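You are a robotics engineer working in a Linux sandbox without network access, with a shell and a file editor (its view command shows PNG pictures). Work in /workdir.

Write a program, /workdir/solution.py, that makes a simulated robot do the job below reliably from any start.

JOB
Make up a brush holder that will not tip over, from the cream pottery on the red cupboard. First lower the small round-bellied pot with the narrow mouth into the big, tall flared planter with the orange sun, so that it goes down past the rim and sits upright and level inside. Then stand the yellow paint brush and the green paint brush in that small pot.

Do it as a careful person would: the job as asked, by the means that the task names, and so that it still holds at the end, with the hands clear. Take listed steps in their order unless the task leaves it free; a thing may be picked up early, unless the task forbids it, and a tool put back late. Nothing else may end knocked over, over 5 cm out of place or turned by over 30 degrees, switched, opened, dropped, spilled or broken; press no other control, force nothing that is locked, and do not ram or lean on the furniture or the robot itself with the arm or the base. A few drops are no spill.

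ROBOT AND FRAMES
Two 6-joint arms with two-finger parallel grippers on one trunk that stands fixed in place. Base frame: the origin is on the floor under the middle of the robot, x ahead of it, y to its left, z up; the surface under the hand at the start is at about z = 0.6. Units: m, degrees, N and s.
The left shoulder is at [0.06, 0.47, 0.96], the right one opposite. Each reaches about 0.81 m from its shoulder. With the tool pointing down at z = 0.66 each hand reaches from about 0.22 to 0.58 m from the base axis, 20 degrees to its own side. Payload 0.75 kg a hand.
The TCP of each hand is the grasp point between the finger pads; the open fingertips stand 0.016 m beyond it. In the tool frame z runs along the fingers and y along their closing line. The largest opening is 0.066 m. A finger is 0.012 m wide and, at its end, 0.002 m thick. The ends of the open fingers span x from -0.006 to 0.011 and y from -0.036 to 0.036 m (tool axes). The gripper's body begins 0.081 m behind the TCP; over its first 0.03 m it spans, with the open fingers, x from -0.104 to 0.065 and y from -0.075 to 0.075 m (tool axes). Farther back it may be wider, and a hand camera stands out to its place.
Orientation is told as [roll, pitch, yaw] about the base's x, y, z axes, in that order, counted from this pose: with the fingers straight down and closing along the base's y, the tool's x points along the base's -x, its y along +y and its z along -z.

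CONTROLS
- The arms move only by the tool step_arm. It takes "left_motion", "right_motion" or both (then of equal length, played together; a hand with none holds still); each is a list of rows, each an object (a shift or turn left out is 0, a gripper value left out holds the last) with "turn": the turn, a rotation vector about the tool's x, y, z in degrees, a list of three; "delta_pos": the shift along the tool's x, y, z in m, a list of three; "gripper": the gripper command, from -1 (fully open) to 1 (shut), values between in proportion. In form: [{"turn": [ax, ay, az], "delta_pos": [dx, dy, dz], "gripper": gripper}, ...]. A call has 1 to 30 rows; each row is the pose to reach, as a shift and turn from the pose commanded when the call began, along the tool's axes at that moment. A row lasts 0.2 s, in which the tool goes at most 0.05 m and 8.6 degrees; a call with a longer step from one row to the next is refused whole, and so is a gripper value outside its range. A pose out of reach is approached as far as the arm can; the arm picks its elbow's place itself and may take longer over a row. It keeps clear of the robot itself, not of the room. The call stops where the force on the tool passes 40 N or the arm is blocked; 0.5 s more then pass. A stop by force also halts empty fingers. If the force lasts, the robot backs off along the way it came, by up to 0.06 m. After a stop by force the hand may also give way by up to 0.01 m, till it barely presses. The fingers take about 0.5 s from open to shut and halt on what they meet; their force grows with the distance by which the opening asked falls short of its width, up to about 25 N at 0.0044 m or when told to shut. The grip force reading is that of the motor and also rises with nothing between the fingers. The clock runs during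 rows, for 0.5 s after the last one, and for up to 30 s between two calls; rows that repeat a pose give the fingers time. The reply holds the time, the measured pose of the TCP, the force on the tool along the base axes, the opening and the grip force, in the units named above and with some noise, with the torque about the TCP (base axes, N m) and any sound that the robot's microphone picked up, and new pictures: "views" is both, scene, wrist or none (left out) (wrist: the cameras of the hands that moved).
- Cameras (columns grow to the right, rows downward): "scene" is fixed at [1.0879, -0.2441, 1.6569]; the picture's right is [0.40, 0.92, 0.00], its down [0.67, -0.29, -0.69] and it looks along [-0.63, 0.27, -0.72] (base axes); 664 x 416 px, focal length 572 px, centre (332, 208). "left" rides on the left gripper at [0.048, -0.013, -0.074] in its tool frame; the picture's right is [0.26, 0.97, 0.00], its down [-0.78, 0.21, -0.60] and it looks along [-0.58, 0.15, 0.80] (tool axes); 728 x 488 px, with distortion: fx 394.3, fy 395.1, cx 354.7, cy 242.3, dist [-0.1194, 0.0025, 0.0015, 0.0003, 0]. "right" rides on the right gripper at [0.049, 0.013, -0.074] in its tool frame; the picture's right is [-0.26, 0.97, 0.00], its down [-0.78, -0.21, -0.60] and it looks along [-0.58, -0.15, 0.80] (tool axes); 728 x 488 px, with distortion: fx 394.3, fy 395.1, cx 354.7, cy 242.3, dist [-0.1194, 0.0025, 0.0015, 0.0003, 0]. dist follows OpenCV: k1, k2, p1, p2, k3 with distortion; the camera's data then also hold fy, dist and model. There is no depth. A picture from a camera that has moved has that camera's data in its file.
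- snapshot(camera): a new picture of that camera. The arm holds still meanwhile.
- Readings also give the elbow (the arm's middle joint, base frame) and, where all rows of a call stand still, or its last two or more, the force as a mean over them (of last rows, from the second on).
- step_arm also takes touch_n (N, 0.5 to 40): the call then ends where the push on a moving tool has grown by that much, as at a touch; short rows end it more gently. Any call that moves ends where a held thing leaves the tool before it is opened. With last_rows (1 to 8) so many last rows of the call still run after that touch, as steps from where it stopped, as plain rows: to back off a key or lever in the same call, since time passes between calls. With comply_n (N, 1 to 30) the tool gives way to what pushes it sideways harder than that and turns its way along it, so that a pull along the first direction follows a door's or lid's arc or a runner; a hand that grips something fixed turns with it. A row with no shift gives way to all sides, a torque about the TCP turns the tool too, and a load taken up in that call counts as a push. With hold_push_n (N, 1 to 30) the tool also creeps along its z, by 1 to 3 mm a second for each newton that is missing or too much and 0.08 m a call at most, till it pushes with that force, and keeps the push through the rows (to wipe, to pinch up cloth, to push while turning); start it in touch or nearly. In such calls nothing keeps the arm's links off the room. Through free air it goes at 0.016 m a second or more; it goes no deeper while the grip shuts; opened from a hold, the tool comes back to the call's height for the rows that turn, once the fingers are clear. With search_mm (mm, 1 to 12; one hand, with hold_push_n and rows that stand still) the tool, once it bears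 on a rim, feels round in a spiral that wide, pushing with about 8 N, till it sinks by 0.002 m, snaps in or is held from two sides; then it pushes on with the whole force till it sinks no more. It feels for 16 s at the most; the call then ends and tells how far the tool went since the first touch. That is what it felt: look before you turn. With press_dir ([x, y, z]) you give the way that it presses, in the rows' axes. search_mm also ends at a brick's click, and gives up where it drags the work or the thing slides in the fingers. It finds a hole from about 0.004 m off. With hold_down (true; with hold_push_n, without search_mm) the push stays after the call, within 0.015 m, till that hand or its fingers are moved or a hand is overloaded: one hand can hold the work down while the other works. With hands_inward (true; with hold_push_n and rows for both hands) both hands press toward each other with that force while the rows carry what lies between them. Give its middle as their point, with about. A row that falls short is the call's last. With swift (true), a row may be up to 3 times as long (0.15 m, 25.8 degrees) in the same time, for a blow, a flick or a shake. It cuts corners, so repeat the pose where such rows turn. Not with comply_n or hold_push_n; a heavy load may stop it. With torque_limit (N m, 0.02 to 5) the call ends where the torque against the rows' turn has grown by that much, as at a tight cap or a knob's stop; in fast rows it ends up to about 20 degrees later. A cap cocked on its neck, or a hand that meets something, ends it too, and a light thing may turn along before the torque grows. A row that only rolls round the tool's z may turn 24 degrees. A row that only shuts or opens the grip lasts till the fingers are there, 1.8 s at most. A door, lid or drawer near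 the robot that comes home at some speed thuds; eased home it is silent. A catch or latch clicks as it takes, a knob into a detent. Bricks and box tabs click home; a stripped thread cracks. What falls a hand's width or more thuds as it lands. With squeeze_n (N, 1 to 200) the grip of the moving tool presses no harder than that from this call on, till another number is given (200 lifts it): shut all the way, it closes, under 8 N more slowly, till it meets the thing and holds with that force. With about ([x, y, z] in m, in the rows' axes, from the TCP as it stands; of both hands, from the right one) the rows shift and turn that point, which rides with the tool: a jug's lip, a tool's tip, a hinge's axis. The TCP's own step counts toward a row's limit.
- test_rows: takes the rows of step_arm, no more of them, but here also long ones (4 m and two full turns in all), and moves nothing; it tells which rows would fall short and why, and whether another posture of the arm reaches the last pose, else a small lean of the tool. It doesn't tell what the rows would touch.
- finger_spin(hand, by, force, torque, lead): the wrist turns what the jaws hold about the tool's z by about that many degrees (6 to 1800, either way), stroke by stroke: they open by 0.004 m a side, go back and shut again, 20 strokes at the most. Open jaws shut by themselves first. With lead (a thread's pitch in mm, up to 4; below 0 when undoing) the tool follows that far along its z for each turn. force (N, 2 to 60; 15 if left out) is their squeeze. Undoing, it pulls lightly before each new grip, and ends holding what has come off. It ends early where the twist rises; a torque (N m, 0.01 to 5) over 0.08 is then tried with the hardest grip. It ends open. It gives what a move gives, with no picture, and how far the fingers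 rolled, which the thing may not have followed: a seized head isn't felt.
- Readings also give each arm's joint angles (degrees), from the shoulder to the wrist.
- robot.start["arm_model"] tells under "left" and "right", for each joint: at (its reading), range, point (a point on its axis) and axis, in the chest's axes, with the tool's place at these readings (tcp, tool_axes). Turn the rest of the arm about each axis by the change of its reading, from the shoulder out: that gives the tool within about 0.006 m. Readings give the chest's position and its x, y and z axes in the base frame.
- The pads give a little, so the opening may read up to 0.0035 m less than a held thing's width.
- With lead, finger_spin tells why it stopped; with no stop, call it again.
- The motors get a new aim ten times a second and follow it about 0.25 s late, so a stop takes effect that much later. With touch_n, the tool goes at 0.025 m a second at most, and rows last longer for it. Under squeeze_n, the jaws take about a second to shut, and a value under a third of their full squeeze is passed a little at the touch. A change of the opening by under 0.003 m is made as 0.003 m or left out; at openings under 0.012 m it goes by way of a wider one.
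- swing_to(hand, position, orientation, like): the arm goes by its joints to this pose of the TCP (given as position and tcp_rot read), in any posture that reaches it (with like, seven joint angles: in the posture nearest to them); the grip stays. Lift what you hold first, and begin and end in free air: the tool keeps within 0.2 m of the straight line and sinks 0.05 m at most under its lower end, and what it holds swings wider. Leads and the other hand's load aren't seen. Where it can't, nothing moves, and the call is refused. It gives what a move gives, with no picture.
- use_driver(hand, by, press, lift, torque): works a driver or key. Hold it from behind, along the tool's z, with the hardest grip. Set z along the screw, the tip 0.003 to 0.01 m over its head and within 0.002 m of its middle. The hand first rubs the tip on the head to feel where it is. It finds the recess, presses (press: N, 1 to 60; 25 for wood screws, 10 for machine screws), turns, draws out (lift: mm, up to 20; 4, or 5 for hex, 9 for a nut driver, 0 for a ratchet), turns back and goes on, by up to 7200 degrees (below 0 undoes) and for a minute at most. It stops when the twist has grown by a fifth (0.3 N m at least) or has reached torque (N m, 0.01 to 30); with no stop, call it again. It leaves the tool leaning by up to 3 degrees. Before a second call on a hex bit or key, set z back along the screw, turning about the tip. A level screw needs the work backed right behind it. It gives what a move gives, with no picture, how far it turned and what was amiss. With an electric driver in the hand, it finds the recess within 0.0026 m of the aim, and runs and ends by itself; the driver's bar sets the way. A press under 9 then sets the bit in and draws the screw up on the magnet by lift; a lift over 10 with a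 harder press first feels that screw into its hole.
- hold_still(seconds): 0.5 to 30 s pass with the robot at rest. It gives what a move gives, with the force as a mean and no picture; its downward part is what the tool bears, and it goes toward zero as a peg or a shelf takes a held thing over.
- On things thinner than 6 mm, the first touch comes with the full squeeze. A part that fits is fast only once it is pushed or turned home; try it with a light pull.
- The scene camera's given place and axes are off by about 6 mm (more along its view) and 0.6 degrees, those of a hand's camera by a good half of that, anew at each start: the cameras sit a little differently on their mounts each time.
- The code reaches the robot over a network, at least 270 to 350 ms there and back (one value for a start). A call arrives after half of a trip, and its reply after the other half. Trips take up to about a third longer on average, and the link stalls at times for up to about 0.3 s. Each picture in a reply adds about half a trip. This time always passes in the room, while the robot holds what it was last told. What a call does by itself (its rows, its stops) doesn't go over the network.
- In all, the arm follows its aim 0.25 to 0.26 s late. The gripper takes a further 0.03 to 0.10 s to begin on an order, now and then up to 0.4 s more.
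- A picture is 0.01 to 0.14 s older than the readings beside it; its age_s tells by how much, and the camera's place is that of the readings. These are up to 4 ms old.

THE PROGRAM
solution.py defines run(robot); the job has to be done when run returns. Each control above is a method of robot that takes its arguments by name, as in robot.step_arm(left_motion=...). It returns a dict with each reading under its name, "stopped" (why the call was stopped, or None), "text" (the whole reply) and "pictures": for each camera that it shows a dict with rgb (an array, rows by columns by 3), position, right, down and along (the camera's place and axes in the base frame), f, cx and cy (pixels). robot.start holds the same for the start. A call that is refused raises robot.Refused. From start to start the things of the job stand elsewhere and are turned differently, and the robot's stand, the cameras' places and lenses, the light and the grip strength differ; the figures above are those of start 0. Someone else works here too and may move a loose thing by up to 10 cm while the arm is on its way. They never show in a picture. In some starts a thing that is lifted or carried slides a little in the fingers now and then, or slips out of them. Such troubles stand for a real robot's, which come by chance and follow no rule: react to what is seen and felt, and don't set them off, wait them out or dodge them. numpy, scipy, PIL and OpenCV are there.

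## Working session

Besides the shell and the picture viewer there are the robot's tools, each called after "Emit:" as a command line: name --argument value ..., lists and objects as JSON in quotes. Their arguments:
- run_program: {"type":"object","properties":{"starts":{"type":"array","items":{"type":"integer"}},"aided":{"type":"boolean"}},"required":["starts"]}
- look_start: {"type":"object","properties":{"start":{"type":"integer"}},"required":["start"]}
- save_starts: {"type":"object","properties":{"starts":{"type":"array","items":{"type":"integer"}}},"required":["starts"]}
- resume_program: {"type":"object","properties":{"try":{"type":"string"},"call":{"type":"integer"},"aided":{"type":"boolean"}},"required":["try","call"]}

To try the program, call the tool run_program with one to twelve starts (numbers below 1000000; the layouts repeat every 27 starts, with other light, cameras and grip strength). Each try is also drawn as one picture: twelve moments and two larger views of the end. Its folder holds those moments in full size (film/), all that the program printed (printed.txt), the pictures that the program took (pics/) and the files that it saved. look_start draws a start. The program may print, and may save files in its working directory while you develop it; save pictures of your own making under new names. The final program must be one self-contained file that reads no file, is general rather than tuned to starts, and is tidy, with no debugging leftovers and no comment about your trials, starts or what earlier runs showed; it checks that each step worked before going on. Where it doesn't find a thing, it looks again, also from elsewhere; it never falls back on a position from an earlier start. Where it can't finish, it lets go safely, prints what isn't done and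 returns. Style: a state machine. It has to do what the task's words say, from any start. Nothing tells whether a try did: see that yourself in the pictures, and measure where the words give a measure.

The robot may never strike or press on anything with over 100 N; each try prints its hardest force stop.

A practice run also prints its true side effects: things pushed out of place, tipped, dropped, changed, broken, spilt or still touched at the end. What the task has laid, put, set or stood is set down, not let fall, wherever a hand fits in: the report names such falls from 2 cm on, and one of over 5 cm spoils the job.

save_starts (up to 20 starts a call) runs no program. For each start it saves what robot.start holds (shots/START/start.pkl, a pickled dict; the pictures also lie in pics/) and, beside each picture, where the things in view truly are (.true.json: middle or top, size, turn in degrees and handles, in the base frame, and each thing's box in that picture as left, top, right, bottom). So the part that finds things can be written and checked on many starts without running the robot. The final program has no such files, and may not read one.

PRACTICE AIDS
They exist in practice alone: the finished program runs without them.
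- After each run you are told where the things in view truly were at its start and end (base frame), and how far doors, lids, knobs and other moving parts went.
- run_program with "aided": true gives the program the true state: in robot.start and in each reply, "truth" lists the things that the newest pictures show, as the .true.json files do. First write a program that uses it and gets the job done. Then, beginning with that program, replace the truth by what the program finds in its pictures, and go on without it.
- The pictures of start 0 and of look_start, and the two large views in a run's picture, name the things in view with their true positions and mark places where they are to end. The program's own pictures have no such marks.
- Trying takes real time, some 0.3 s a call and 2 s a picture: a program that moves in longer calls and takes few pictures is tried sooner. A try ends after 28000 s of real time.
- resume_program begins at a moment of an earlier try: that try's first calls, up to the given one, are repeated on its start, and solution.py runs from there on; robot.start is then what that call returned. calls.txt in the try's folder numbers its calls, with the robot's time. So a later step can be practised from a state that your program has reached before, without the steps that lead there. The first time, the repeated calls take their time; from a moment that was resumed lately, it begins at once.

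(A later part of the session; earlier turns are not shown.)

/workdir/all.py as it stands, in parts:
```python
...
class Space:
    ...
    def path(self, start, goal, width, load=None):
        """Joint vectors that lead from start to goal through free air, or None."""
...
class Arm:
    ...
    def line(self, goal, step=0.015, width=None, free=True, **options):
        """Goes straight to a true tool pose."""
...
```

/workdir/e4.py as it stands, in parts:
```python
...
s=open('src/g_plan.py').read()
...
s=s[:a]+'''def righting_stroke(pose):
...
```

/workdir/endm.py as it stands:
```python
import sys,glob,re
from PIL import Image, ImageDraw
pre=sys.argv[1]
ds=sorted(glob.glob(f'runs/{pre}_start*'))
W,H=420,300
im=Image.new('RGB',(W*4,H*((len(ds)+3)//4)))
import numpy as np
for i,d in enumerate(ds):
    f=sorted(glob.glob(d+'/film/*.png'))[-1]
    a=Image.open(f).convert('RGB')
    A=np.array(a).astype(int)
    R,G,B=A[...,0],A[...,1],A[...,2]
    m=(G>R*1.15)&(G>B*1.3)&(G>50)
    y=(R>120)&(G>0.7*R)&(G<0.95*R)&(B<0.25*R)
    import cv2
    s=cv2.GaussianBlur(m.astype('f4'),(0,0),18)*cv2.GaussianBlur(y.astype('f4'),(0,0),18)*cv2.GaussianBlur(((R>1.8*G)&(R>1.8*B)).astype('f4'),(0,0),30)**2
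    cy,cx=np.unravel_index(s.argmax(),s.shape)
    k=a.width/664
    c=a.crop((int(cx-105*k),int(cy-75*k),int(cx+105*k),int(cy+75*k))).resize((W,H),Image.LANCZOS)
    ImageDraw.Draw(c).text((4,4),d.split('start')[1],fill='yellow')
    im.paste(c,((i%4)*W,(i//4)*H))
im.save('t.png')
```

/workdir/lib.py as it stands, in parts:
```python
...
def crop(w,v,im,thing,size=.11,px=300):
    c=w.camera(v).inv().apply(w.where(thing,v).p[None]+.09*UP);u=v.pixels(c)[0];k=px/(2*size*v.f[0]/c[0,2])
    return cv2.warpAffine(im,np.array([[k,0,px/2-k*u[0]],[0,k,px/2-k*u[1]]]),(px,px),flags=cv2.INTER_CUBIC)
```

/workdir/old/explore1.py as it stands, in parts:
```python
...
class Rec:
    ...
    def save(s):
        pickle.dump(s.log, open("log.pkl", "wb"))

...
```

View /workdir/runs/051_start648/film.png

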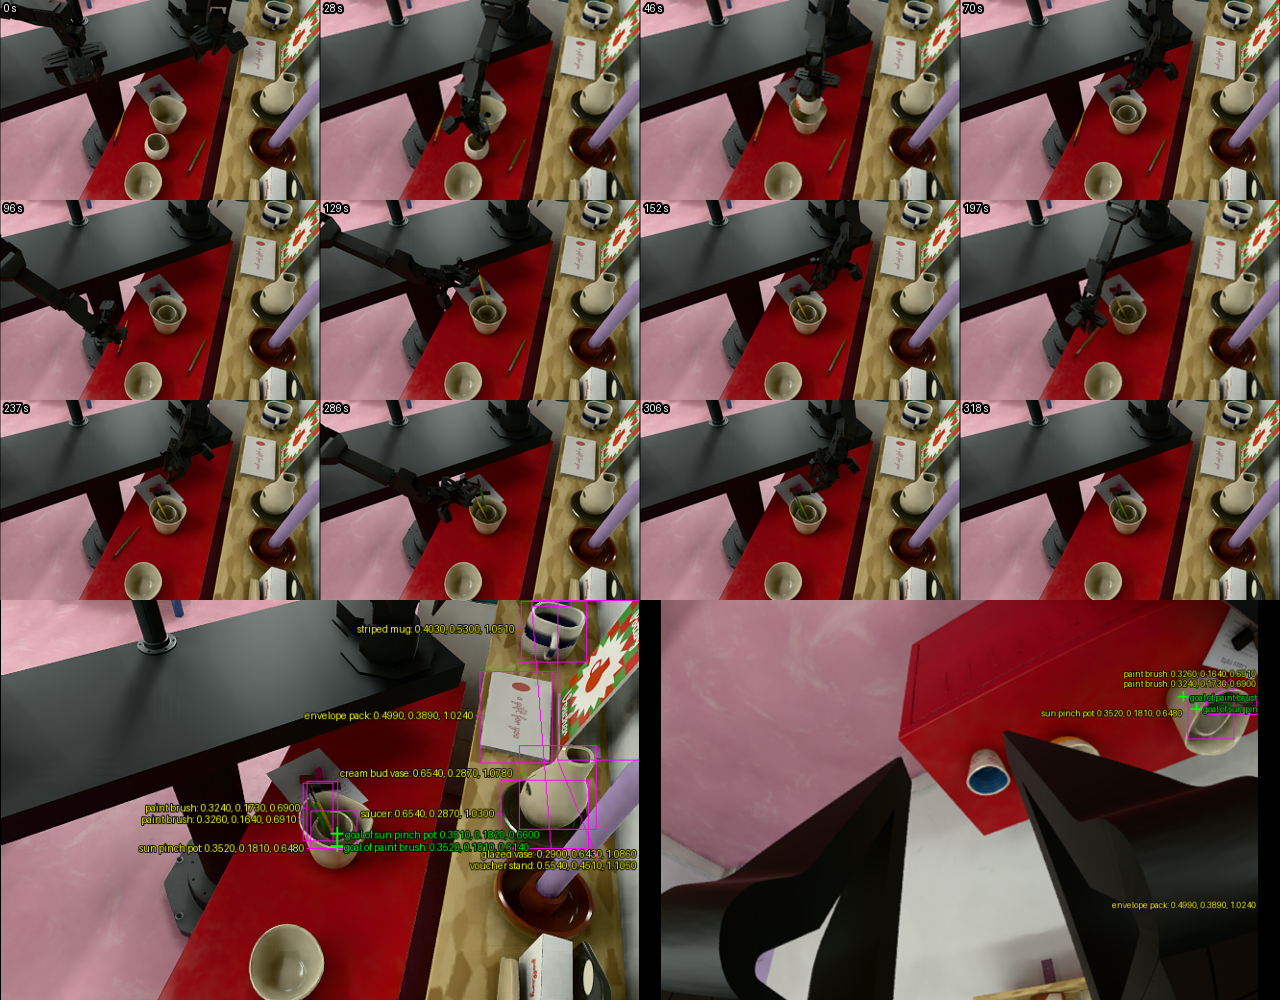

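```bash
cd /workdir && python3 - <<'E'
from PIL import Image, ImageDraw
import glob
fs=['runs/051_start648/pics/%s.png'%n for n in ['100_right','103_right','108_right','108_scene','111_right','111_scene','114_scene','119_right','122_right','127_right']]+['runs/051_start635/pics/140_left.png','runs/051_start643/pics/121_left.png']
W,H=480,322
im=Image.new('RGB',(W*4,H*3))
for i,f in enumerate(fs):
    a=Image.open(f).convert('RGB').resize((W,H),Image.LANCZOS)
    ImageDraw.Draw(a).text((4,4),f[14:],fill='yellow')
    im.paste(a,((i%4)*W,(i//4)*H))
im.save('t.png')
E
grep -n "no longer in the hand" -B14 -A6 solution.py | head -80
```

```text
2026-    def take_in(self, pictures):
2027-        """Feeds pictures to the estimate and returns their views, that of the scene first."""
2028-        views = [View(name, pictures[name], self.world.readings) for name in ("scene",) + HANDS if name in pictures]
2029-        for view in views:
2030-            observe(self.world, view)
2031-            if view.camera != "scene" and view.matches() > 60:
2032-                self.looks[view.camera] += 1
2033-        return views
2034-
2035-    def look(self, hand, scene=True):
2036-        if self.held():
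2037-            self.world.allow_slide(self.held())
2038-        pictures = self.arms[hand].rest(views="both" if scene else "wrist")["pictures"]
2039-        if self.held() and not self.grips_something(self.held().hand):
2040:            raise Setback(f"{self.held()} is no longer in the hand")
2041-        return self.take_in({name: p for name, p in pictures.items() if name in ("scene", hand)})
2042-
2043-    def park(self, hand):
2044-        if hand in self.parked:
2045-            return
2046-        self.moving = hand
```

View /workdir/t.png

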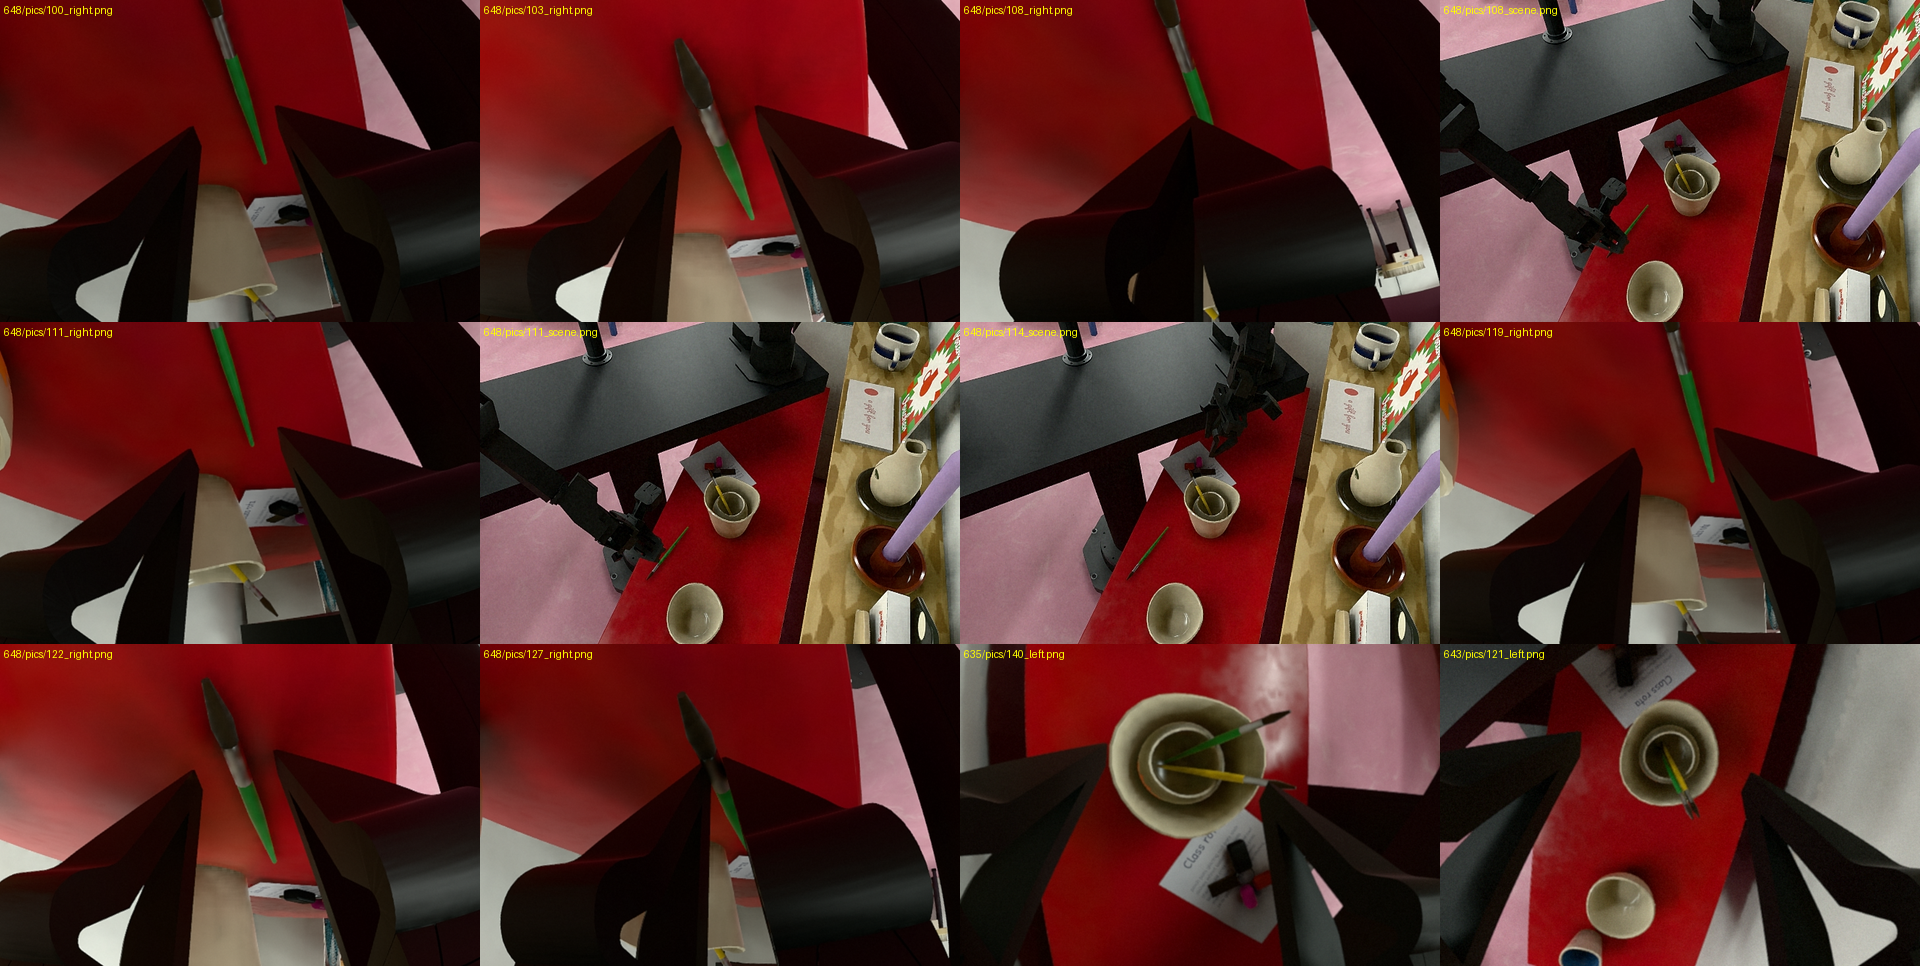

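```bash
cd /workdir && python3 - <<'E'
from PIL import Image, ImageDraw
import glob,os
fs=[f for f in sorted(glob.glob('runs/051_start640/pics/*_right.png')) if not os.path.basename(f).startswith('000')]
print([os.path.basename(f) for f in fs])
W,H=384,257
fs=fs[:20]
im=Image.new('RGB',(W*5,H*((len(fs)+4)//5)))
for i,f in enumerate(fs):
    a=Image.open(f).convert('RGB').resize((W,H),Image.LANCZOS)
    ImageDraw.Draw(a).text((4,4),f[14:],fill='yellow')
    im.paste(a,((i%5)*W,(i//5)*H))
im.save('t.png')
E
```

```text
['055_right.png', '057_right.png', '063_right.png', '069_right.png', '079_right.png', '083_right.png', '087_right.png', '089_right.png', '092_right.png', '095_right.png']
```

View /workdir/t.png

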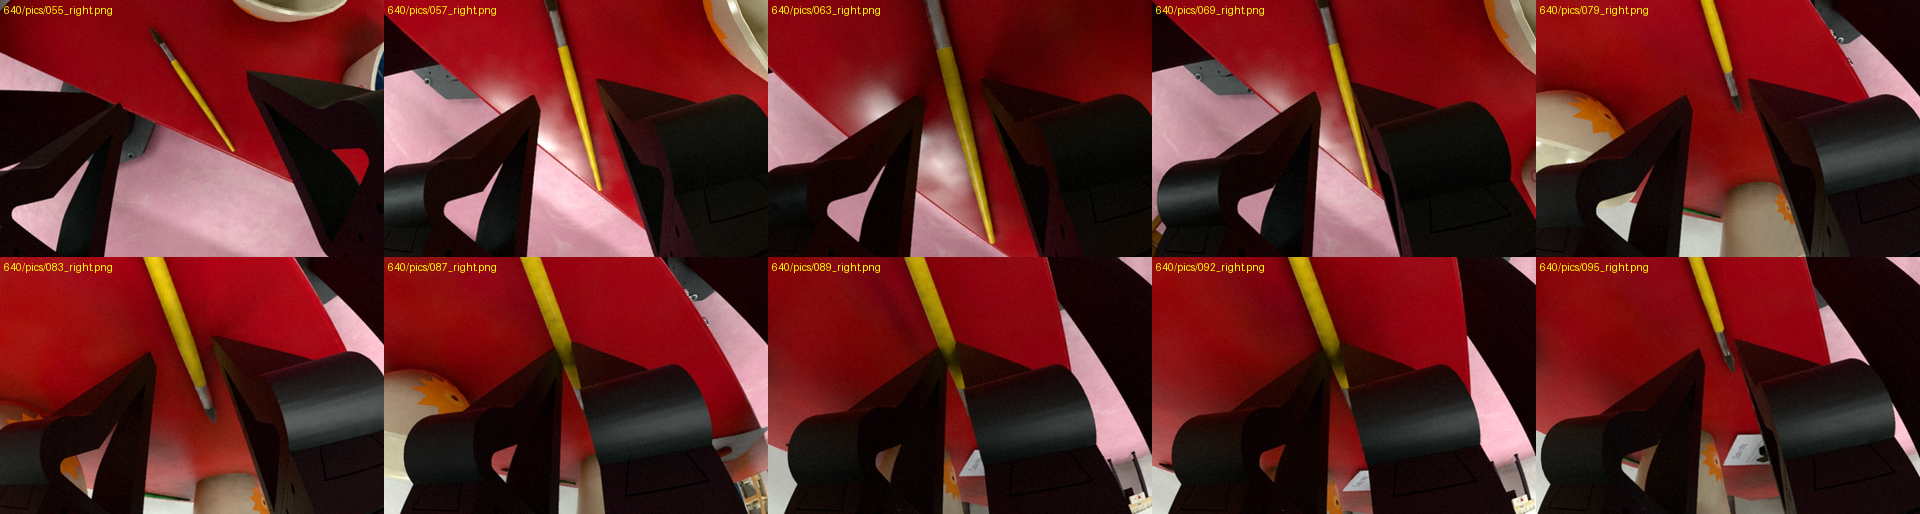

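Emit:
run_program --starts '[645,646,647,675,702,656]'

```text
start 645: the program ran to its end; ended at 192 s after 81 calls; force stops 0; side effects: none; picture: runs/052_start645/film.png
truly, at the start (base frame, m): sun pinch pot middle [0.413, 0.121, 0.641], turned -53.0 degrees; sun planter top [0.357, 0.364, 0.607], turned -146.0 degrees; paint brush middle [0.282, -0.009, 0.604], turned 145.0 degrees; sun cup top [0.413, 0.121, 0.607], turned -53.0 degrees; paint brush middle [0.424, 0.27, 0.604], turned 53.0 degrees; envelope pack middle [0.464, 0.424, 1.024], turned -45.0 degrees; striped mug middle [0.368, 0.565, 1.051], turned -45.0 degrees; voucher stand middle [0.519, 0.487, 1.105], turned -45.0 degrees; saucer middle [0.618, 0.322, 1.03], turned -53.0 degrees; cream bud vase middle [0.618, 0.322, 1.078], turned -53.0 degrees; sun planter middle [0.357, 0.364, 0.657], turned -146.0 degrees; glazed vase middle [0.255, 0.679, 1.086], turned 88.0 degrees; sun bowl middle [0.52, 0.017, 0.636], turned -65.0 degrees; candle holder middle [0.7, 0.24, 1.039], turned -45.0 degrees; candle middle [0.7, 0.24, 1.135], turned -45.0 degrees; doodled cup middle [0.587, -0.134, 0.635], turned -53.0 degrees
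truly, at the end (base frame, m): sun pinch pot middle [0.36, 0.363, 0.648], turned 58.0 degrees; sun planter top [0.357, 0.364, 0.607], turned -146.0 degrees; paint brush middle [0.392, 0.368, 0.701], turned 14.0 degrees; sun cup top [0.36, 0.363, 0.614], turned 58.0 degrees; paint brush middle [0.332, 0.372, 0.69], turned 151.0 degrees; envelope pack middle [0.464, 0.424, 1.024], turned -45.0 degrees; striped mug middle [0.368, 0.565, 1.051], turned -45.0 degrees; glazed vase middle [0.255, 0.679, 1.086], turned 88.0 degrees; cream bud vase middle [0.618, 0.322, 1.078], turned -53.0 degrees; saucer middle [0.618, 0.322, 1.03], turned -53.0 degrees; sun planter middle [0.357, 0.364, 0.656], turned -146.0 degrees
Done: the pot sits in the planter and both brushes stand in it

start 646: the program ran to its end; ended at 267 s after 108 calls; force stops 0; side effects: none; picture: runs/052_start646/film.png
truly, at the start (base frame, m): sun pinch pot middle [0.428, -0.257, 0.641], turned -98.0 degrees; paint brush middle [0.255, -0.265, 0.604], turned -108.0 degrees; sun cup top [0.428, -0.257, 0.607], turned -98.0 degrees; paint brush middle [0.558, -0.293, 0.604], turned 84.0 degrees; key bunch middle [0.345, 0.036, 0.61], turned -70.0 degrees; rota sheet middle [0.333, 0.037, 0.601], its own corners [[0.299, 0.165, 0.601], [0.202, 0.038, 0.6], [0.368, -0.09, 0.605], [0.465, 0.037, 0.6]], 100% lying open; candle holder middle [0.715, -0.375, 1.039], turned -90.0 degrees; sun bowl middle [0.429, -0.406, 0.636], turned -110.0 degrees; sun planter middle [0.527, -0.07, 0.657], turned -127.0 degrees; saucer middle [0.715, -0.259, 1.03], turned -98.0 degrees; card pack middle [0.712, -0.493, 1.059], turned -90.0 degrees; cream bud vase middle [0.715, -0.259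, 1.078], turned -98.0 degrees; candle middle [0.715, -0.375, 1.135], turned -90.0 degrees; card holder middle [0.711, -0.493, 1.072], turned -90.0 degrees; terracotta cup middle [0.675, -0.608, 1.054], turned -98.0 degrees; envelope pack middle [0.678, -0.078, 1.024], turned -90.0 degrees
truly, at the end (base frame, m): sun pinch pot middle [0.529, -0.071, 0.648], turned 20.0 degrees; paint brush middle [0.507, -0.052, 0.69], turned 144.0 degrees; paint brush middle [0.535, -0.103, 0.701], turned -61.0 degrees
truly, parts that move: red cupboard right door turns from 0 (shut) to 110 (open) degrees: 0 at the start, 0 to 0 on the way, 0 at the end
Done: the pot sits in the planter and both brushes stand in it

start 647: the program ran to its end; ended at 225 s after 98 calls; force stops 0; side effects: none; picture: runs/052_start647/film.png
truly, at the start (base frame, m): sun pinch pot middle [0.449, 0.085, 0.641], turned -53.0 degrees; sun planter top [0.365, 0.205, 0.607], turned -53.0 degrees; paint brush middle [0.313, 0.002, 0.604], turned 136.0 degrees; sun cup top [0.449, 0.085, 0.607], turned -53.0 degrees; paint brush middle [0.515, 0.228, 0.604], turned -57.0 degrees; envelope pack middle [0.499, 0.389, 1.024], turned -45.0 degrees; striped mug middle [0.403, 0.53, 1.051], turned -45.0 degrees; voucher stand middle [0.554, 0.451, 1.105], turned -45.0 degrees; saucer middle [0.654, 0.287, 1.03], turned -53.0 degrees; cream bud vase middle [0.654, 0.287, 1.078], turned -53.0 degrees; sun planter middle [0.365, 0.205, 0.657], turned -53.0 degrees; candle holder middle [0.736, 0.205, 1.039], turned -45.0 degrees; key bunch middle [0.183, 0.234, 0.61], turned -25.0 degrees; rota sheet middle [0.174, 0.227, 0.601], its own corners [[0.06, 0.292, 0.601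], [0.08, 0.134, 0.6], [0.289, 0.161, 0.605], [0.267, 0.32, 0.6]], 100% lying open; sun bowl middle [0.555, -0.019, 0.636], turned -65.0 degrees; candle middle [0.736, 0.205, 1.135], turned -45.0 degrees
truly, at the end (base frame, m): sun pinch pot middle [0.367, 0.205, 0.648], turned -24.0 degrees; sun planter top [0.365, 0.205, 0.607], turned -53.0 degrees; paint brush middle [0.343, 0.221, 0.69], turned 150.0 degrees; sun cup top [0.367, 0.205, 0.614], turned -24.0 degrees; paint brush middle [0.394, 0.19, 0.691], turned -11.0 degrees; striped mug middle [0.403, 0.53, 1.051], turned -45.0 degrees; envelope pack middle [0.499, 0.389, 1.024], turned -45.0 degrees; voucher stand middle [0.554, 0.451, 1.105], turned -45.0 degrees; cream bud vase middle [0.654, 0.287, 1.078], turned -53.0 degrees; saucer middle [0.654, 0.287, 1.03], turned -53.0 degrees
truly, parts that move: red cupboard right door turns from 0 (shut) to 110 (open) degrees: 0 at the start, 0 to 0 on the way, 0 at the end
Done: the pot sits in the planter and both brushes stand in it

start 675: the program ran to its end; ended at 263 s after 102 calls; force stops 0; side effects: none; picture: runs/052_start675/film.png
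truly, at the start (base frame, m): sun pinch pot middle [0.449, 0.085, 0.641], turned -53.0 degrees; sun planter top [0.351, 0.182, 0.607], turned -136.0 degrees; paint brush middle [0.277, -0.013, 0.604], turned -36.0 degrees; paint brush middle [0.54, 0.215, 0.604], turned -57.0 degrees; envelope pack middle [0.499, 0.389, 1.024], turned -45.0 degrees; voucher stand middle [0.554, 0.451, 1.105], turned -45.0 degrees; saucer middle [0.654, 0.287, 1.03], turned -53.0 degrees; striped mug middle [0.403, 0.53, 1.051], turned -45.0 degrees; cream bud vase middle [0.654, 0.287, 1.078], turned -53.0 degrees; sun planter middle [0.351, 0.182, 0.657], turned -136.0 degrees; candle holder middle [0.736, 0.205, 1.039], turned -45.0 degrees; key bunch middle [0.183, 0.234, 0.61], turned -25.0 degrees; candle middle [0.736, 0.205, 1.135], turned -45.0 degrees; sun bowl middle [0.555, -0.019, 0.636], turned -65.0 degrees; rota sheet middle [0.174, 0.227, 0.601], its own corners [[0.06, 0.292, 0.601], [0.08, 0.134, 0.6], [0.289, 0.161, 0.605], [0.267, 0.32, 0.6]], 100% lying open; doodled cup middle [0.623, -0.169, 0.635], turned -53.0 degrees
truly, at the end (base frame, m): sun pinch pot middle [0.355, 0.181, 0.648], turned -1.0 degrees; paint brush middle [0.328, 0.172, 0.69], turned -155.0 degrees; sun cup top [0.355, 0.181, 0.614], turned -1.0 degrees; paint brush middle [0.331, 0.161, 0.691], turned -154.0 degrees; striped mug middle [0.403, 0.53, 1.051], turned -45.0 degrees; envelope pack middle [0.499, 0.389, 1.024], turned -45.0 degrees; voucher stand middle [0.554, 0.451, 1.105], turned -45.0 degrees; saucer middle [0.654, 0.287, 1.03], turned -53.0 degrees; cream bud vase middle [0.654, 0.287, 1.078], turned -53.0 degrees; sun planter middle [0.351, 0.182, 0.656], turned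 -136.0 degrees; key bunch middle [0.183, 0.234, 0.61], turned -25.0 degrees; rota sheet middle [0.174, 0.227, 0.601], its own corners [[0.06, 0.292, 0.601], [0.08, 0.134, 0.6], [0.289, 0.161, 0.605], [0.267, 0.32, 0.6]], 100% lying open
truly, parts that move: red cupboard right door turns from 0 (shut) to 110 (open) degrees: 0 at the start, 0 to 0 on the way, 0 at the end
Done: the pot sits in the planter and both brushes stand in it

start 702: the program ran to its end; ended at 464 s after 180 calls; force stops 0; side effects: none; picture: runs/052_start702/film.png
truly, at the start (base frame, m): sun pinch pot middle [0.449, 0.086, 0.641], turned -53.0 degrees; sun planter top [0.351, 0.182, 0.607], turned -136.0 degrees; paint brush middle [0.277, -0.013, 0.604], turned -36.0 degrees; sun cup top [0.449, 0.086, 0.607], turned -53.0 degrees; paint brush middle [0.54, 0.215, 0.604], turned -57.0 degrees; envelope pack middle [0.499, 0.389, 1.024], turned -45.0 degrees; saucer middle [0.654, 0.287, 1.03], turned -53.0 degrees; voucher stand middle [0.554, 0.451, 1.105], turned -45.0 degrees; cream bud vase middle [0.654, 0.287, 1.078], turned -53.0 degrees; sun planter middle [0.351, 0.182, 0.657], turned -136.0 degrees; sun bowl middle [0.555, -0.019, 0.636], turned -65.0 degrees; key bunch middle [0.183, 0.234, 0.61], turned -25.0 degrees; rota sheet middle [0.174, 0.227, 0.601], its own corners [[0.059, 0.292, 0.601], [0.08, 0.134, 0.6], [0.288, 0.161, 0.605], [0.267, 0.32, 0.6]], 100% lying open
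truly, at the end (base frame, m): sun pinch pot middle [0.346, 0.165, 0.648], turned -18.0 degrees; sun planter top [0.346, 0.168, 0.607], turned -142.0 degrees; paint brush middle [0.331, 0.191, 0.691], turned 105.0 degrees; sun cup top [0.346, 0.165, 0.614], turned -18.0 degrees; paint brush middle [0.318, 0.153, 0.691], turned -175.0 degrees; envelope pack middle [0.499, 0.389, 1.024], turned -45.0 degrees; voucher stand middle [0.554, 0.451, 1.105], turned -45.0 degrees; cream bud vase middle [0.654, 0.287, 1.078], turned -53.0 degrees; saucer middle [0.654, 0.287, 1.03], turned -53.0 degrees
truly, parts that move: red cupboard right door turns from 0 (shut) to 110 (open) degrees: 0 at the start, 0 to 0 on the way, 0 at the end
Setback: the green brush is not between the fingers
Setback: the right arm stopped in row 10 (right hand): the held thing left the tool; the commanded pose is now the measured one
Setback: the right arm stopped in row 7 (right hand): the held thing left the tool; the commanded pose is now the measured one
Done: the pot sits in the planter and both brushes stand in it

start 656: the program ran to its end; ended at 327 s after 130 calls; force stops 0; side effects: none; picture: runs/052_start656/film.png
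truly, at the start (base frame, m): sun pinch pot middle [0.473, -0.11, 0.641], turned -175.0 degrees; sun planter top [0.556, 0.073, 0.607], turned 175.0 degrees; paint brush middle [0.259, -0.198, 0.604], turned 93.0 degrees; sun cup top [0.473, -0.11, 0.607], turned -175.0 degrees; paint brush middle [0.59, -0.205, 0.604], turned -60.0 degrees; envelope pack middle [0.678, 0.072, 1.024], turned -90.0 degrees; sun bowl middle [0.429, -0.256, 0.636], turned -110.0 degrees; sun planter middle [0.556, 0.073, 0.657], turned 175.0 degrees; candle holder middle [0.715, -0.225, 1.039], turned -90.0 degrees; doodled cup middle [0.37, -0.41, 0.635], turned -98.0 degrees; saucer middle [0.715, -0.11, 1.03], turned -98.0 degrees; key bunch middle [0.345, 0.186, 0.61], turned -70.0 degrees; rota sheet middle [0.333, 0.187, 0.601], its own corners [[0.299, 0.315, 0.601], [0.202, 0.188, 0.6], [0.368, 0.06, 0.605], [0.465, 0.187, 0.6]], 100% lying open; cream bud vase middle [0.715, -0.11, 1.078], turned -98.0 degrees; striped mug middle [0.71, 0.24, 1.051], turned -90.0 degrees; card holder middle [0.711, -0.344, 1.072], turned -90.0 degrees
truly, at the end (base frame, m): sun pinch pot middle [0.558, 0.067, 0.648], turned 12.0 degrees; sun planter top [0.557, 0.071, 0.607], turned 176.0 degrees; paint brush middle [0.557, 0.038, 0.689], turned -91.0 degrees; sun cup top [0.558, 0.067, 0.614], turned 12.0 degrees; paint brush middle [0.566, 0.098, 0.693], turned 52.0 degrees
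Done: the pot sits in the planter and both brushes stand in it
```

```bash
cd /workdir; python3 endm.py 052; cp t.png t2.png; ls runs/052_start702/pics | grep png | tr '\n' ' '; cmp solution.py old/final_v10.py && cmp solution.py runs/052_start702/solution.py && echo same
```

```text
000_left.png 000_right.png 000_scene.png 007_scene.png 010_left.png 010_scene.png 013_left.png 013_scene.png 015_left.png 019_left.png 019_scene.png 022_left.png 022_scene.png 025_left.png 025_scene.png 030_left.png 036_left.png 036_scene.png 038_left.png 038_scene.png 042_right.png 042_scene.png 045_right.png 045_scene.png 050_right.png 054_right.png 054_scene.png 058_right.png 058_scene.png 060_right.png 060_scene.png 062_right.png 062_scene.png 068_left.png 068_scene.png 070_left.png 070_scene.png 073_left.png 073_scene.png 077_left.png 081_left.png 081_scene.png 083_left.png 083_scene.png 086_left.png 089_left.png 089_scene.png 092_right.png 092_scene.png 095_right.png 097_right.png 097_scene.png 100_left.png 100_scene.png 102_left.png 102_scene.png 105_right.png 105_scene.png 111_right.png 117_right.png 117_scene.png 121_right.png 121_scene.png 123_right.png 123_scene.png 128_right.png 128_scene.png 131_left.png 131_scene.png 133_left.png 133_scene.png 135_left.png 135_scene.png 141_left.png 145_left.png 145_scene.png 147_left.png 147_scene.png 150_left.png 153_left.png 153_scene.png 156_right.png 156_scene.png 161_right.png 169_right.png 169_scene.png 172_left.png 172_scene.png 174_left.png 174_scene.png 177_right.png 177_scene.png 180_right.png 183_right.png 183_scene.png 186_right.png 186_scene.png 189_right.png 189_scene.png 191_right.png 191_scene.png 196_left.png 196_scene.png 198_left.png 198_scene.png 200_scene.png same
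```

View /workdir/t2.png

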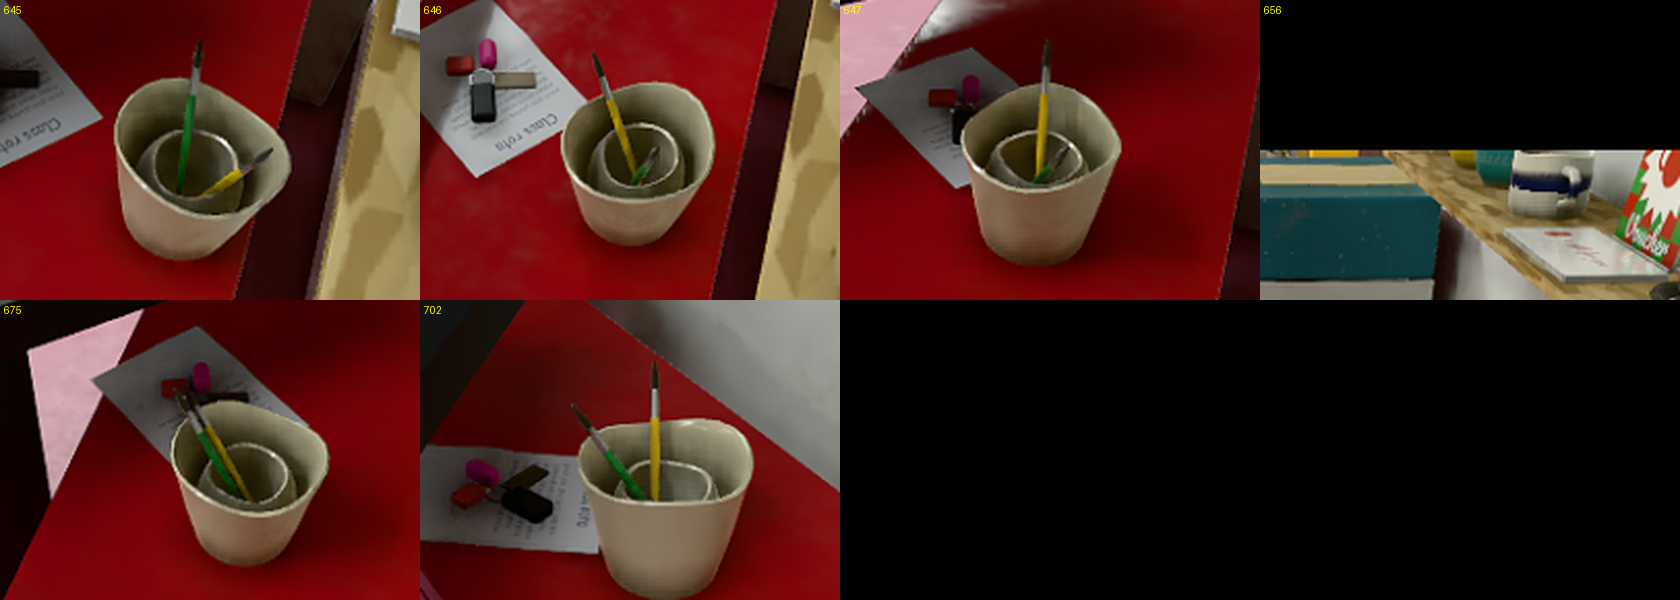

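View /workdir/runs/052_start702/film.png

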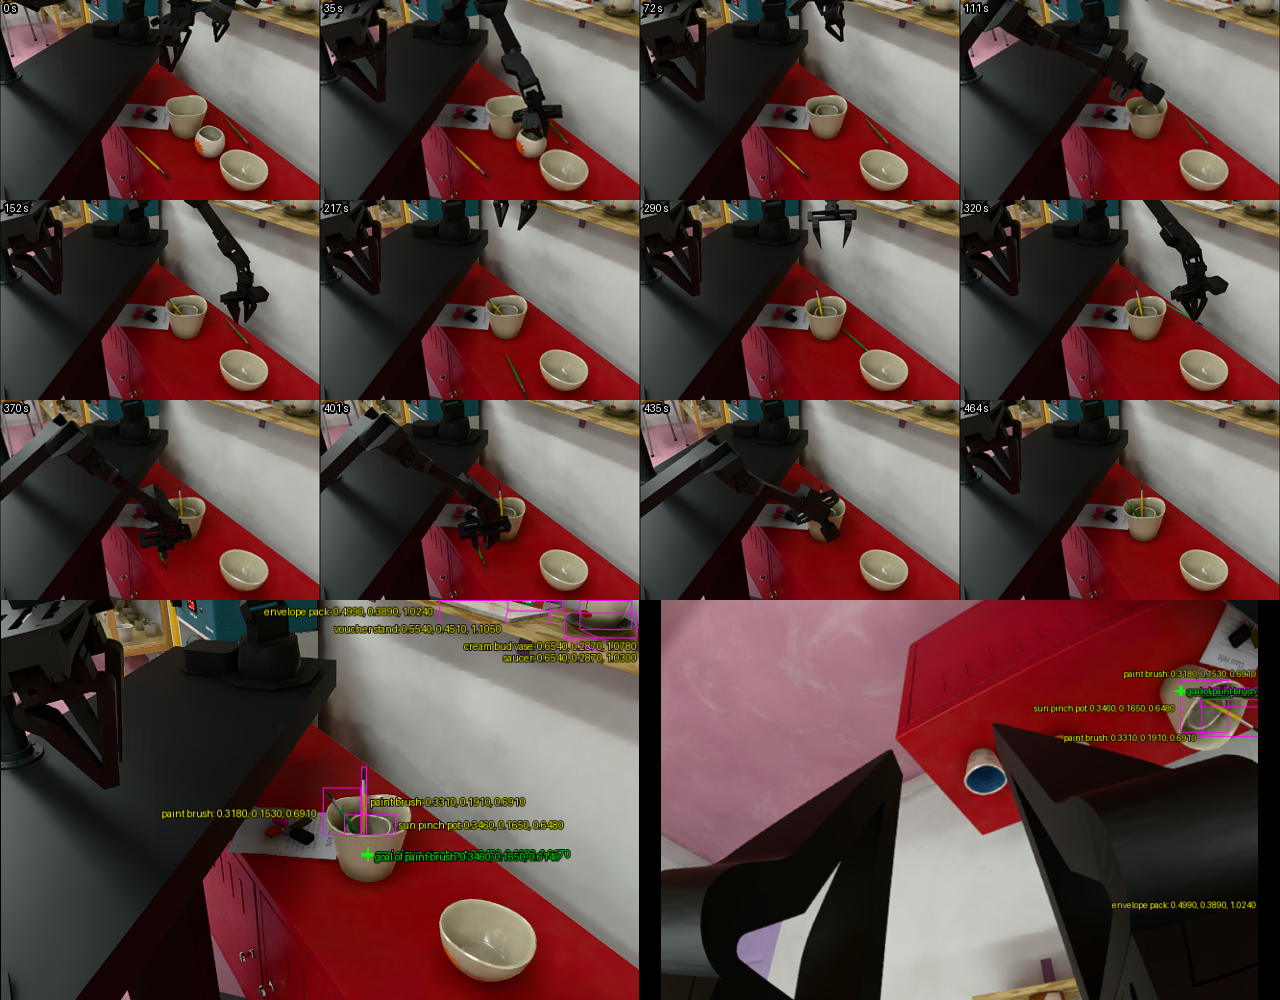

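```bash
cd /workdir && python3 - <<'E'
from PIL import Image, ImageDraw
import glob,os
fs=['runs/052_start702/pics/%03d_scene.png'%n for n in [102,117,121,123,128,131,153,156,169,172,177,183,186,189,191,200]]
W,H=400,330
im=Image.new('RGB',(W*5,H*4))
for i,f in enumerate(fs):
    a=Image.open(f).convert('RGB').crop((270,130,510,328)).resize((W,H),Image.LANCZOS)
    d=ImageDraw.Draw(a); d.text((4,4),f[14:],fill='yellow'); d.line([(0,265),(W,265)],fill='cyan'); d.line([(190,0),(190,H)],fill='cyan')
    im.paste(a,((i%5)*W,(i//5)*H))
f=sorted(glob.glob('runs/052_start656/pics/*_left.png')+glob.glob('runs/052_start656/pics/*_right.png'))[-1]
a=Image.open(f).convert('RGB').resize((492,330)); ImageDraw.Draw(a).text((4,4),f[14:],fill='yellow'); im.paste(a,(W+20,3*H))
im.save('t.png')
E
```

```text
(no output)
```

View /workdir/t.png

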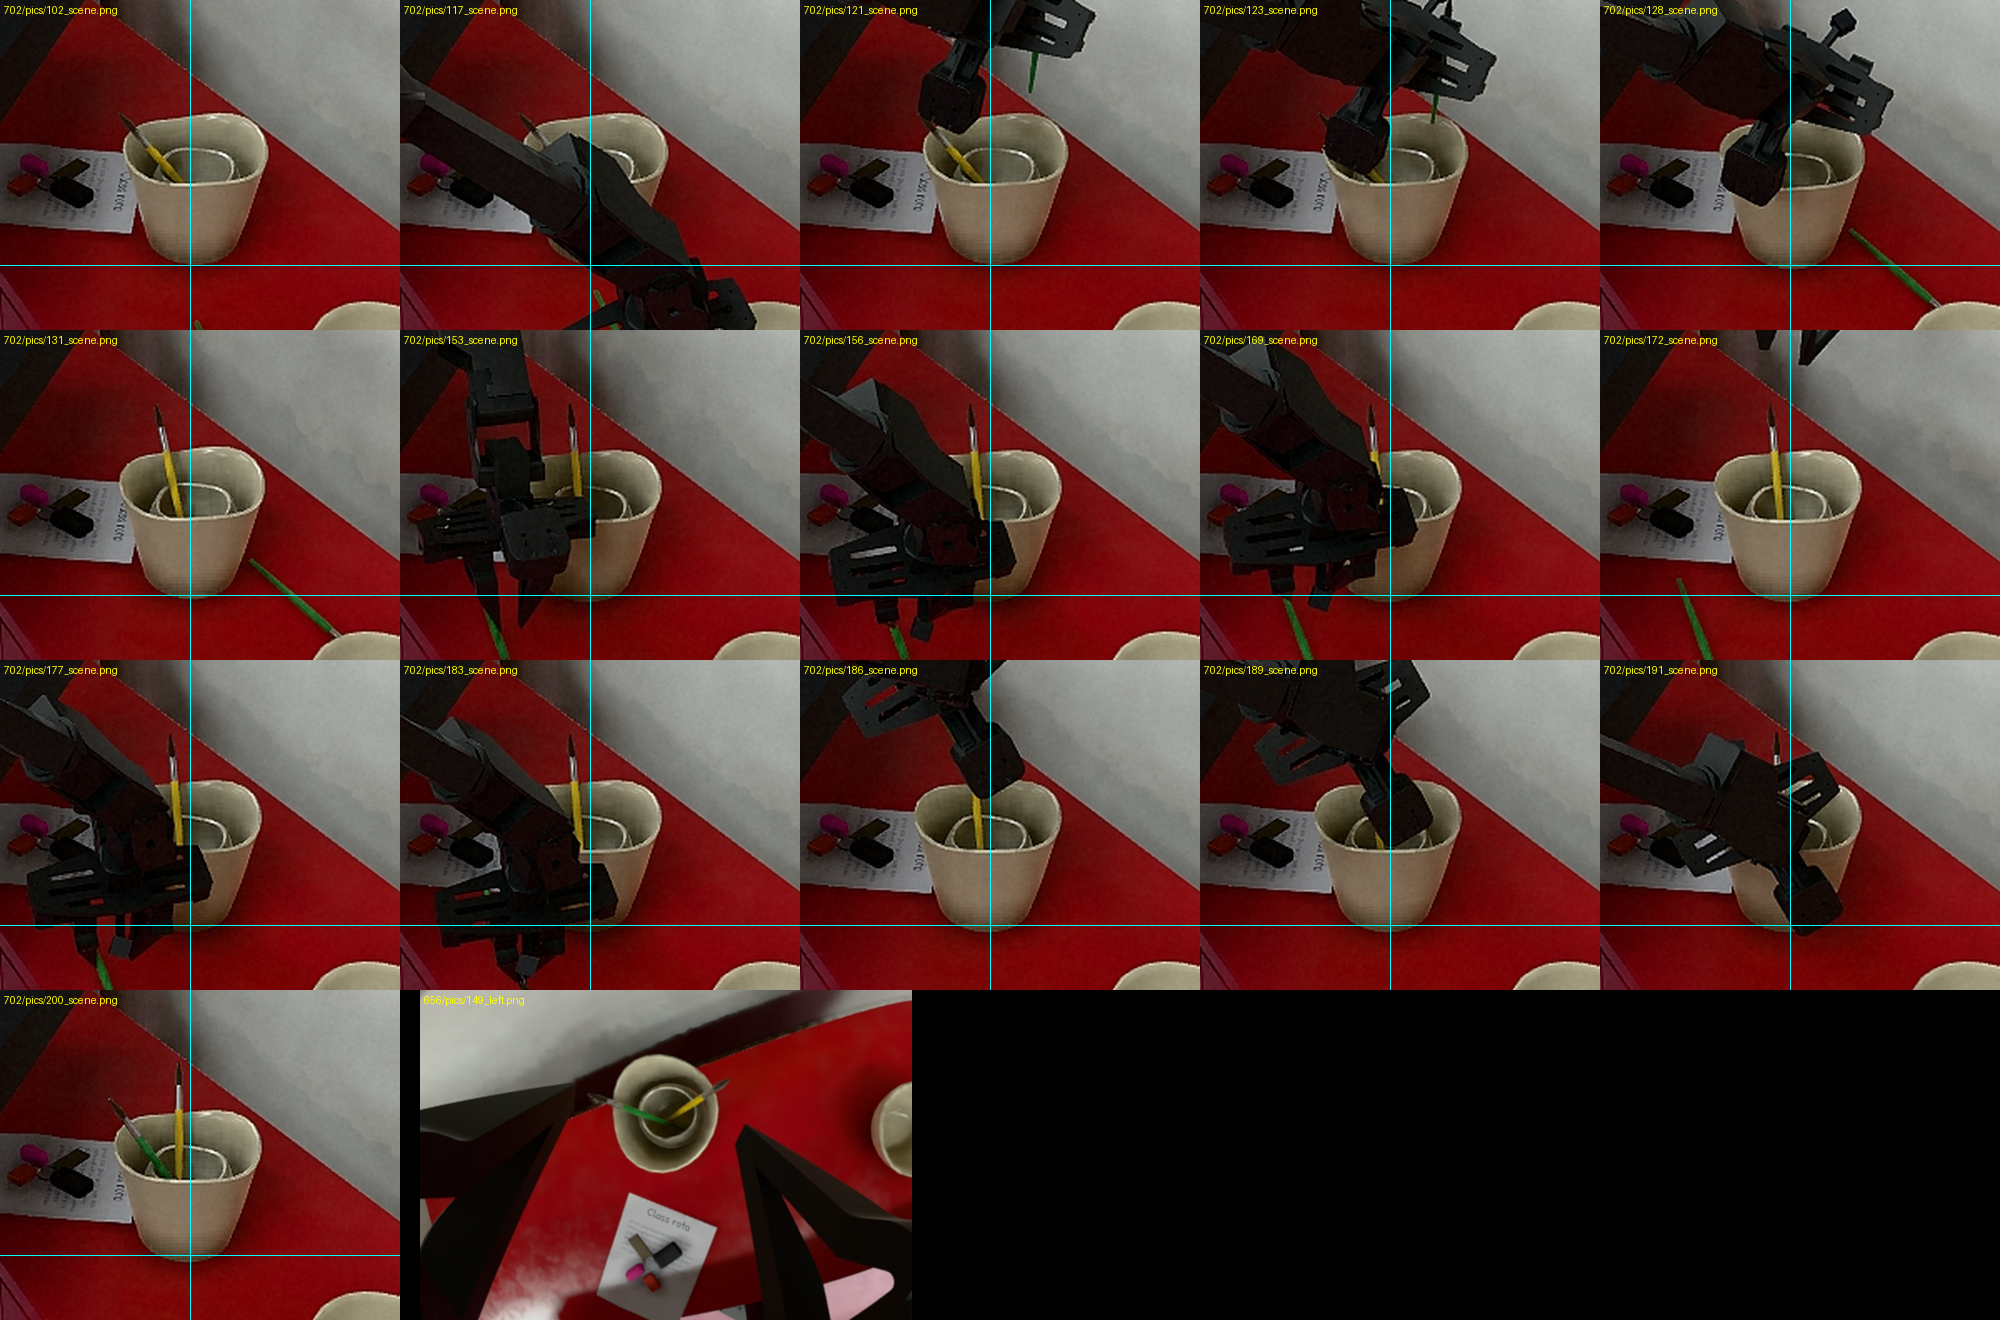

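```bash
cd /workdir && python3 - <<'E'
from PIL import Image, ImageDraw
import glob,os
fs=['runs/052_start702/pics/%03d_right.png'%n for n in [111,117,121,123,128]]+['runs/052_start702/pics/123_scene.png']
W,H=660,442
im=Image.new('RGB',(W*3,H*2))
for i,f in enumerate(fs):
    a=Image.open(f).convert('RGB').resize((W,H),Image.LANCZOS)
    d=ImageDraw.Draw(a); d.text((4,4),f[14:],fill='yellow')
    im.paste(a,((i%3)*W,(i//3)*H))
im.save('t.png')
E
cat t_621.py; cat runs/052_start702/pics/123_right.json; sed -n 88,122p runs/052_start702/calls.txt | tr '\n' ';'
```

```text
from lib import *
from PIL import Image
import os
D='runs/046_start621/pics/'
def pic(n,c):
    p=json.load(open(D+f'{n:03d}_{c}.json'));p['rgb']=np.array(Image.open(D+f'{n:03d}_{c}.png').convert('RGB'));return p
def setup(seed=0):
    w,_,_=state('047_start621',22);w.random=np.random.default_rng(seed);return w
def step(w,n,width,cams=('scene','right'),out=None):
    p=pic(n,'right');u,_,v=np.linalg.svd(np.stack([p['right'],p['down'],p['along']],1));T=Pose(p['position'],u@v)@w.mounts['right'].inv()
    w.note_reading('right',Reading(inverse('right',T),T,width,None));t=w.things['yellow']
    if t.hand:w.allow_slide(t)
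    for c in cams:
        p=pic(n,c);v=View(c,p,w.readings);observe(w,v)
        if out is not None:
            out.append(overlay(w,v,p['rgb']));L=w.local(t)
            print(n,c[0],*[show(w,w.things[k]) for k in('pot','planter','yellow')],v.matched.get('yellow'),'local axis',L.axis.round(2),'foot',np.round(1e3*w.where(t).p))
def replay(w,out=None):
    t=w.things['yellow']
    step(w,42,.066,out=out);step(w,45,.032,out=out);step(w,48,.032,('right',),out)
    G=grips(t)[0];A=spins(t)[0];c=resting(t,w.where(t))@spun(A)[None]@G[:,None];T=w.tool('right')
    d=length(c.p-T.p)/.01+length(c.R-T.R).sum(-1)/.2;g,s=np.unravel_index(d.argmin(),d.shape)
    if out is not None:print('grip',g,np.degrees(A[s]),d.min())
    w.put(t,G[g].inv().shifted((T.inv()@c[g,s]).p*[1,0,1]),[.001]*3,np.array([1,4,1])*DEG,'right',pivot=np.zeros(3))
    for n in(52,56,59,61):step(w,n,.0069,out=out)
if __name__=='__main__':
    w=setup();out=[];replay(w,out)
    cv2.imwrite('t.png',np.vstack([np.hstack([cv2.resize(o,(480,322)) for o in out[6::2]]),np.hstack([cv2.resize(o[80:301,190:520],(480,322)) for o in out[5::2]])]))
    t=w.things['yellow'];print('clear',Space(w,'right').clearance(w.joints('right'),.007,(t,w.local(t))))
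{"position": [0.3978, 0.1143, 0.9214], "right": [0.8457, -0.3448, -0.4074], "down": [-0.5133, -0.7343, -0.4442], "along": [-0.146, 0.5848, -0.7979], "f": 394.3, "cx": 354.7, "cy": 242.3, "fy": 395.1, "dist": [-0.1194, 0.0025, 0.0015, 0.0003, 0], "model": "radial", "age_s": 0.02}88 227.5 s step_arm;89 228.5 s step_arm;90 230.7 s step_arm;91 232.7 s step_arm;92 234.0 s step_arm;93 235.2 s step_arm;94 237.1 s step_arm;95 238.1 s step_arm;96 240.7 s step_arm;97 243.1 s step_arm;98 244.6 s step_arm;99 246.8 s step_arm;100 247.8 s step_arm;101 256.1 s step_arm;102 262.1 s step_arm;103 263.1 s step_arm;104 265.2 s step_arm;105 266.3 s step_arm;106 270.0 s step_arm;107 271.1 s swing_to;108 273.4 s step_arm;109 275.6 s step_arm;110 276.7 s step_arm;111 283.2 s step_arm;112 288.5 s step_arm;113 289.6 s step_arm;114 295.1 s step_arm;115 296.1 s step_arm;116 301.0 s step_arm;117 302.0 s step_arm;118 304.0 s step_arm;119 305.3 s step_arm;120 307.6 s step_arm;121 309.0 s step_arm;122 311.4 s step_arm;
```

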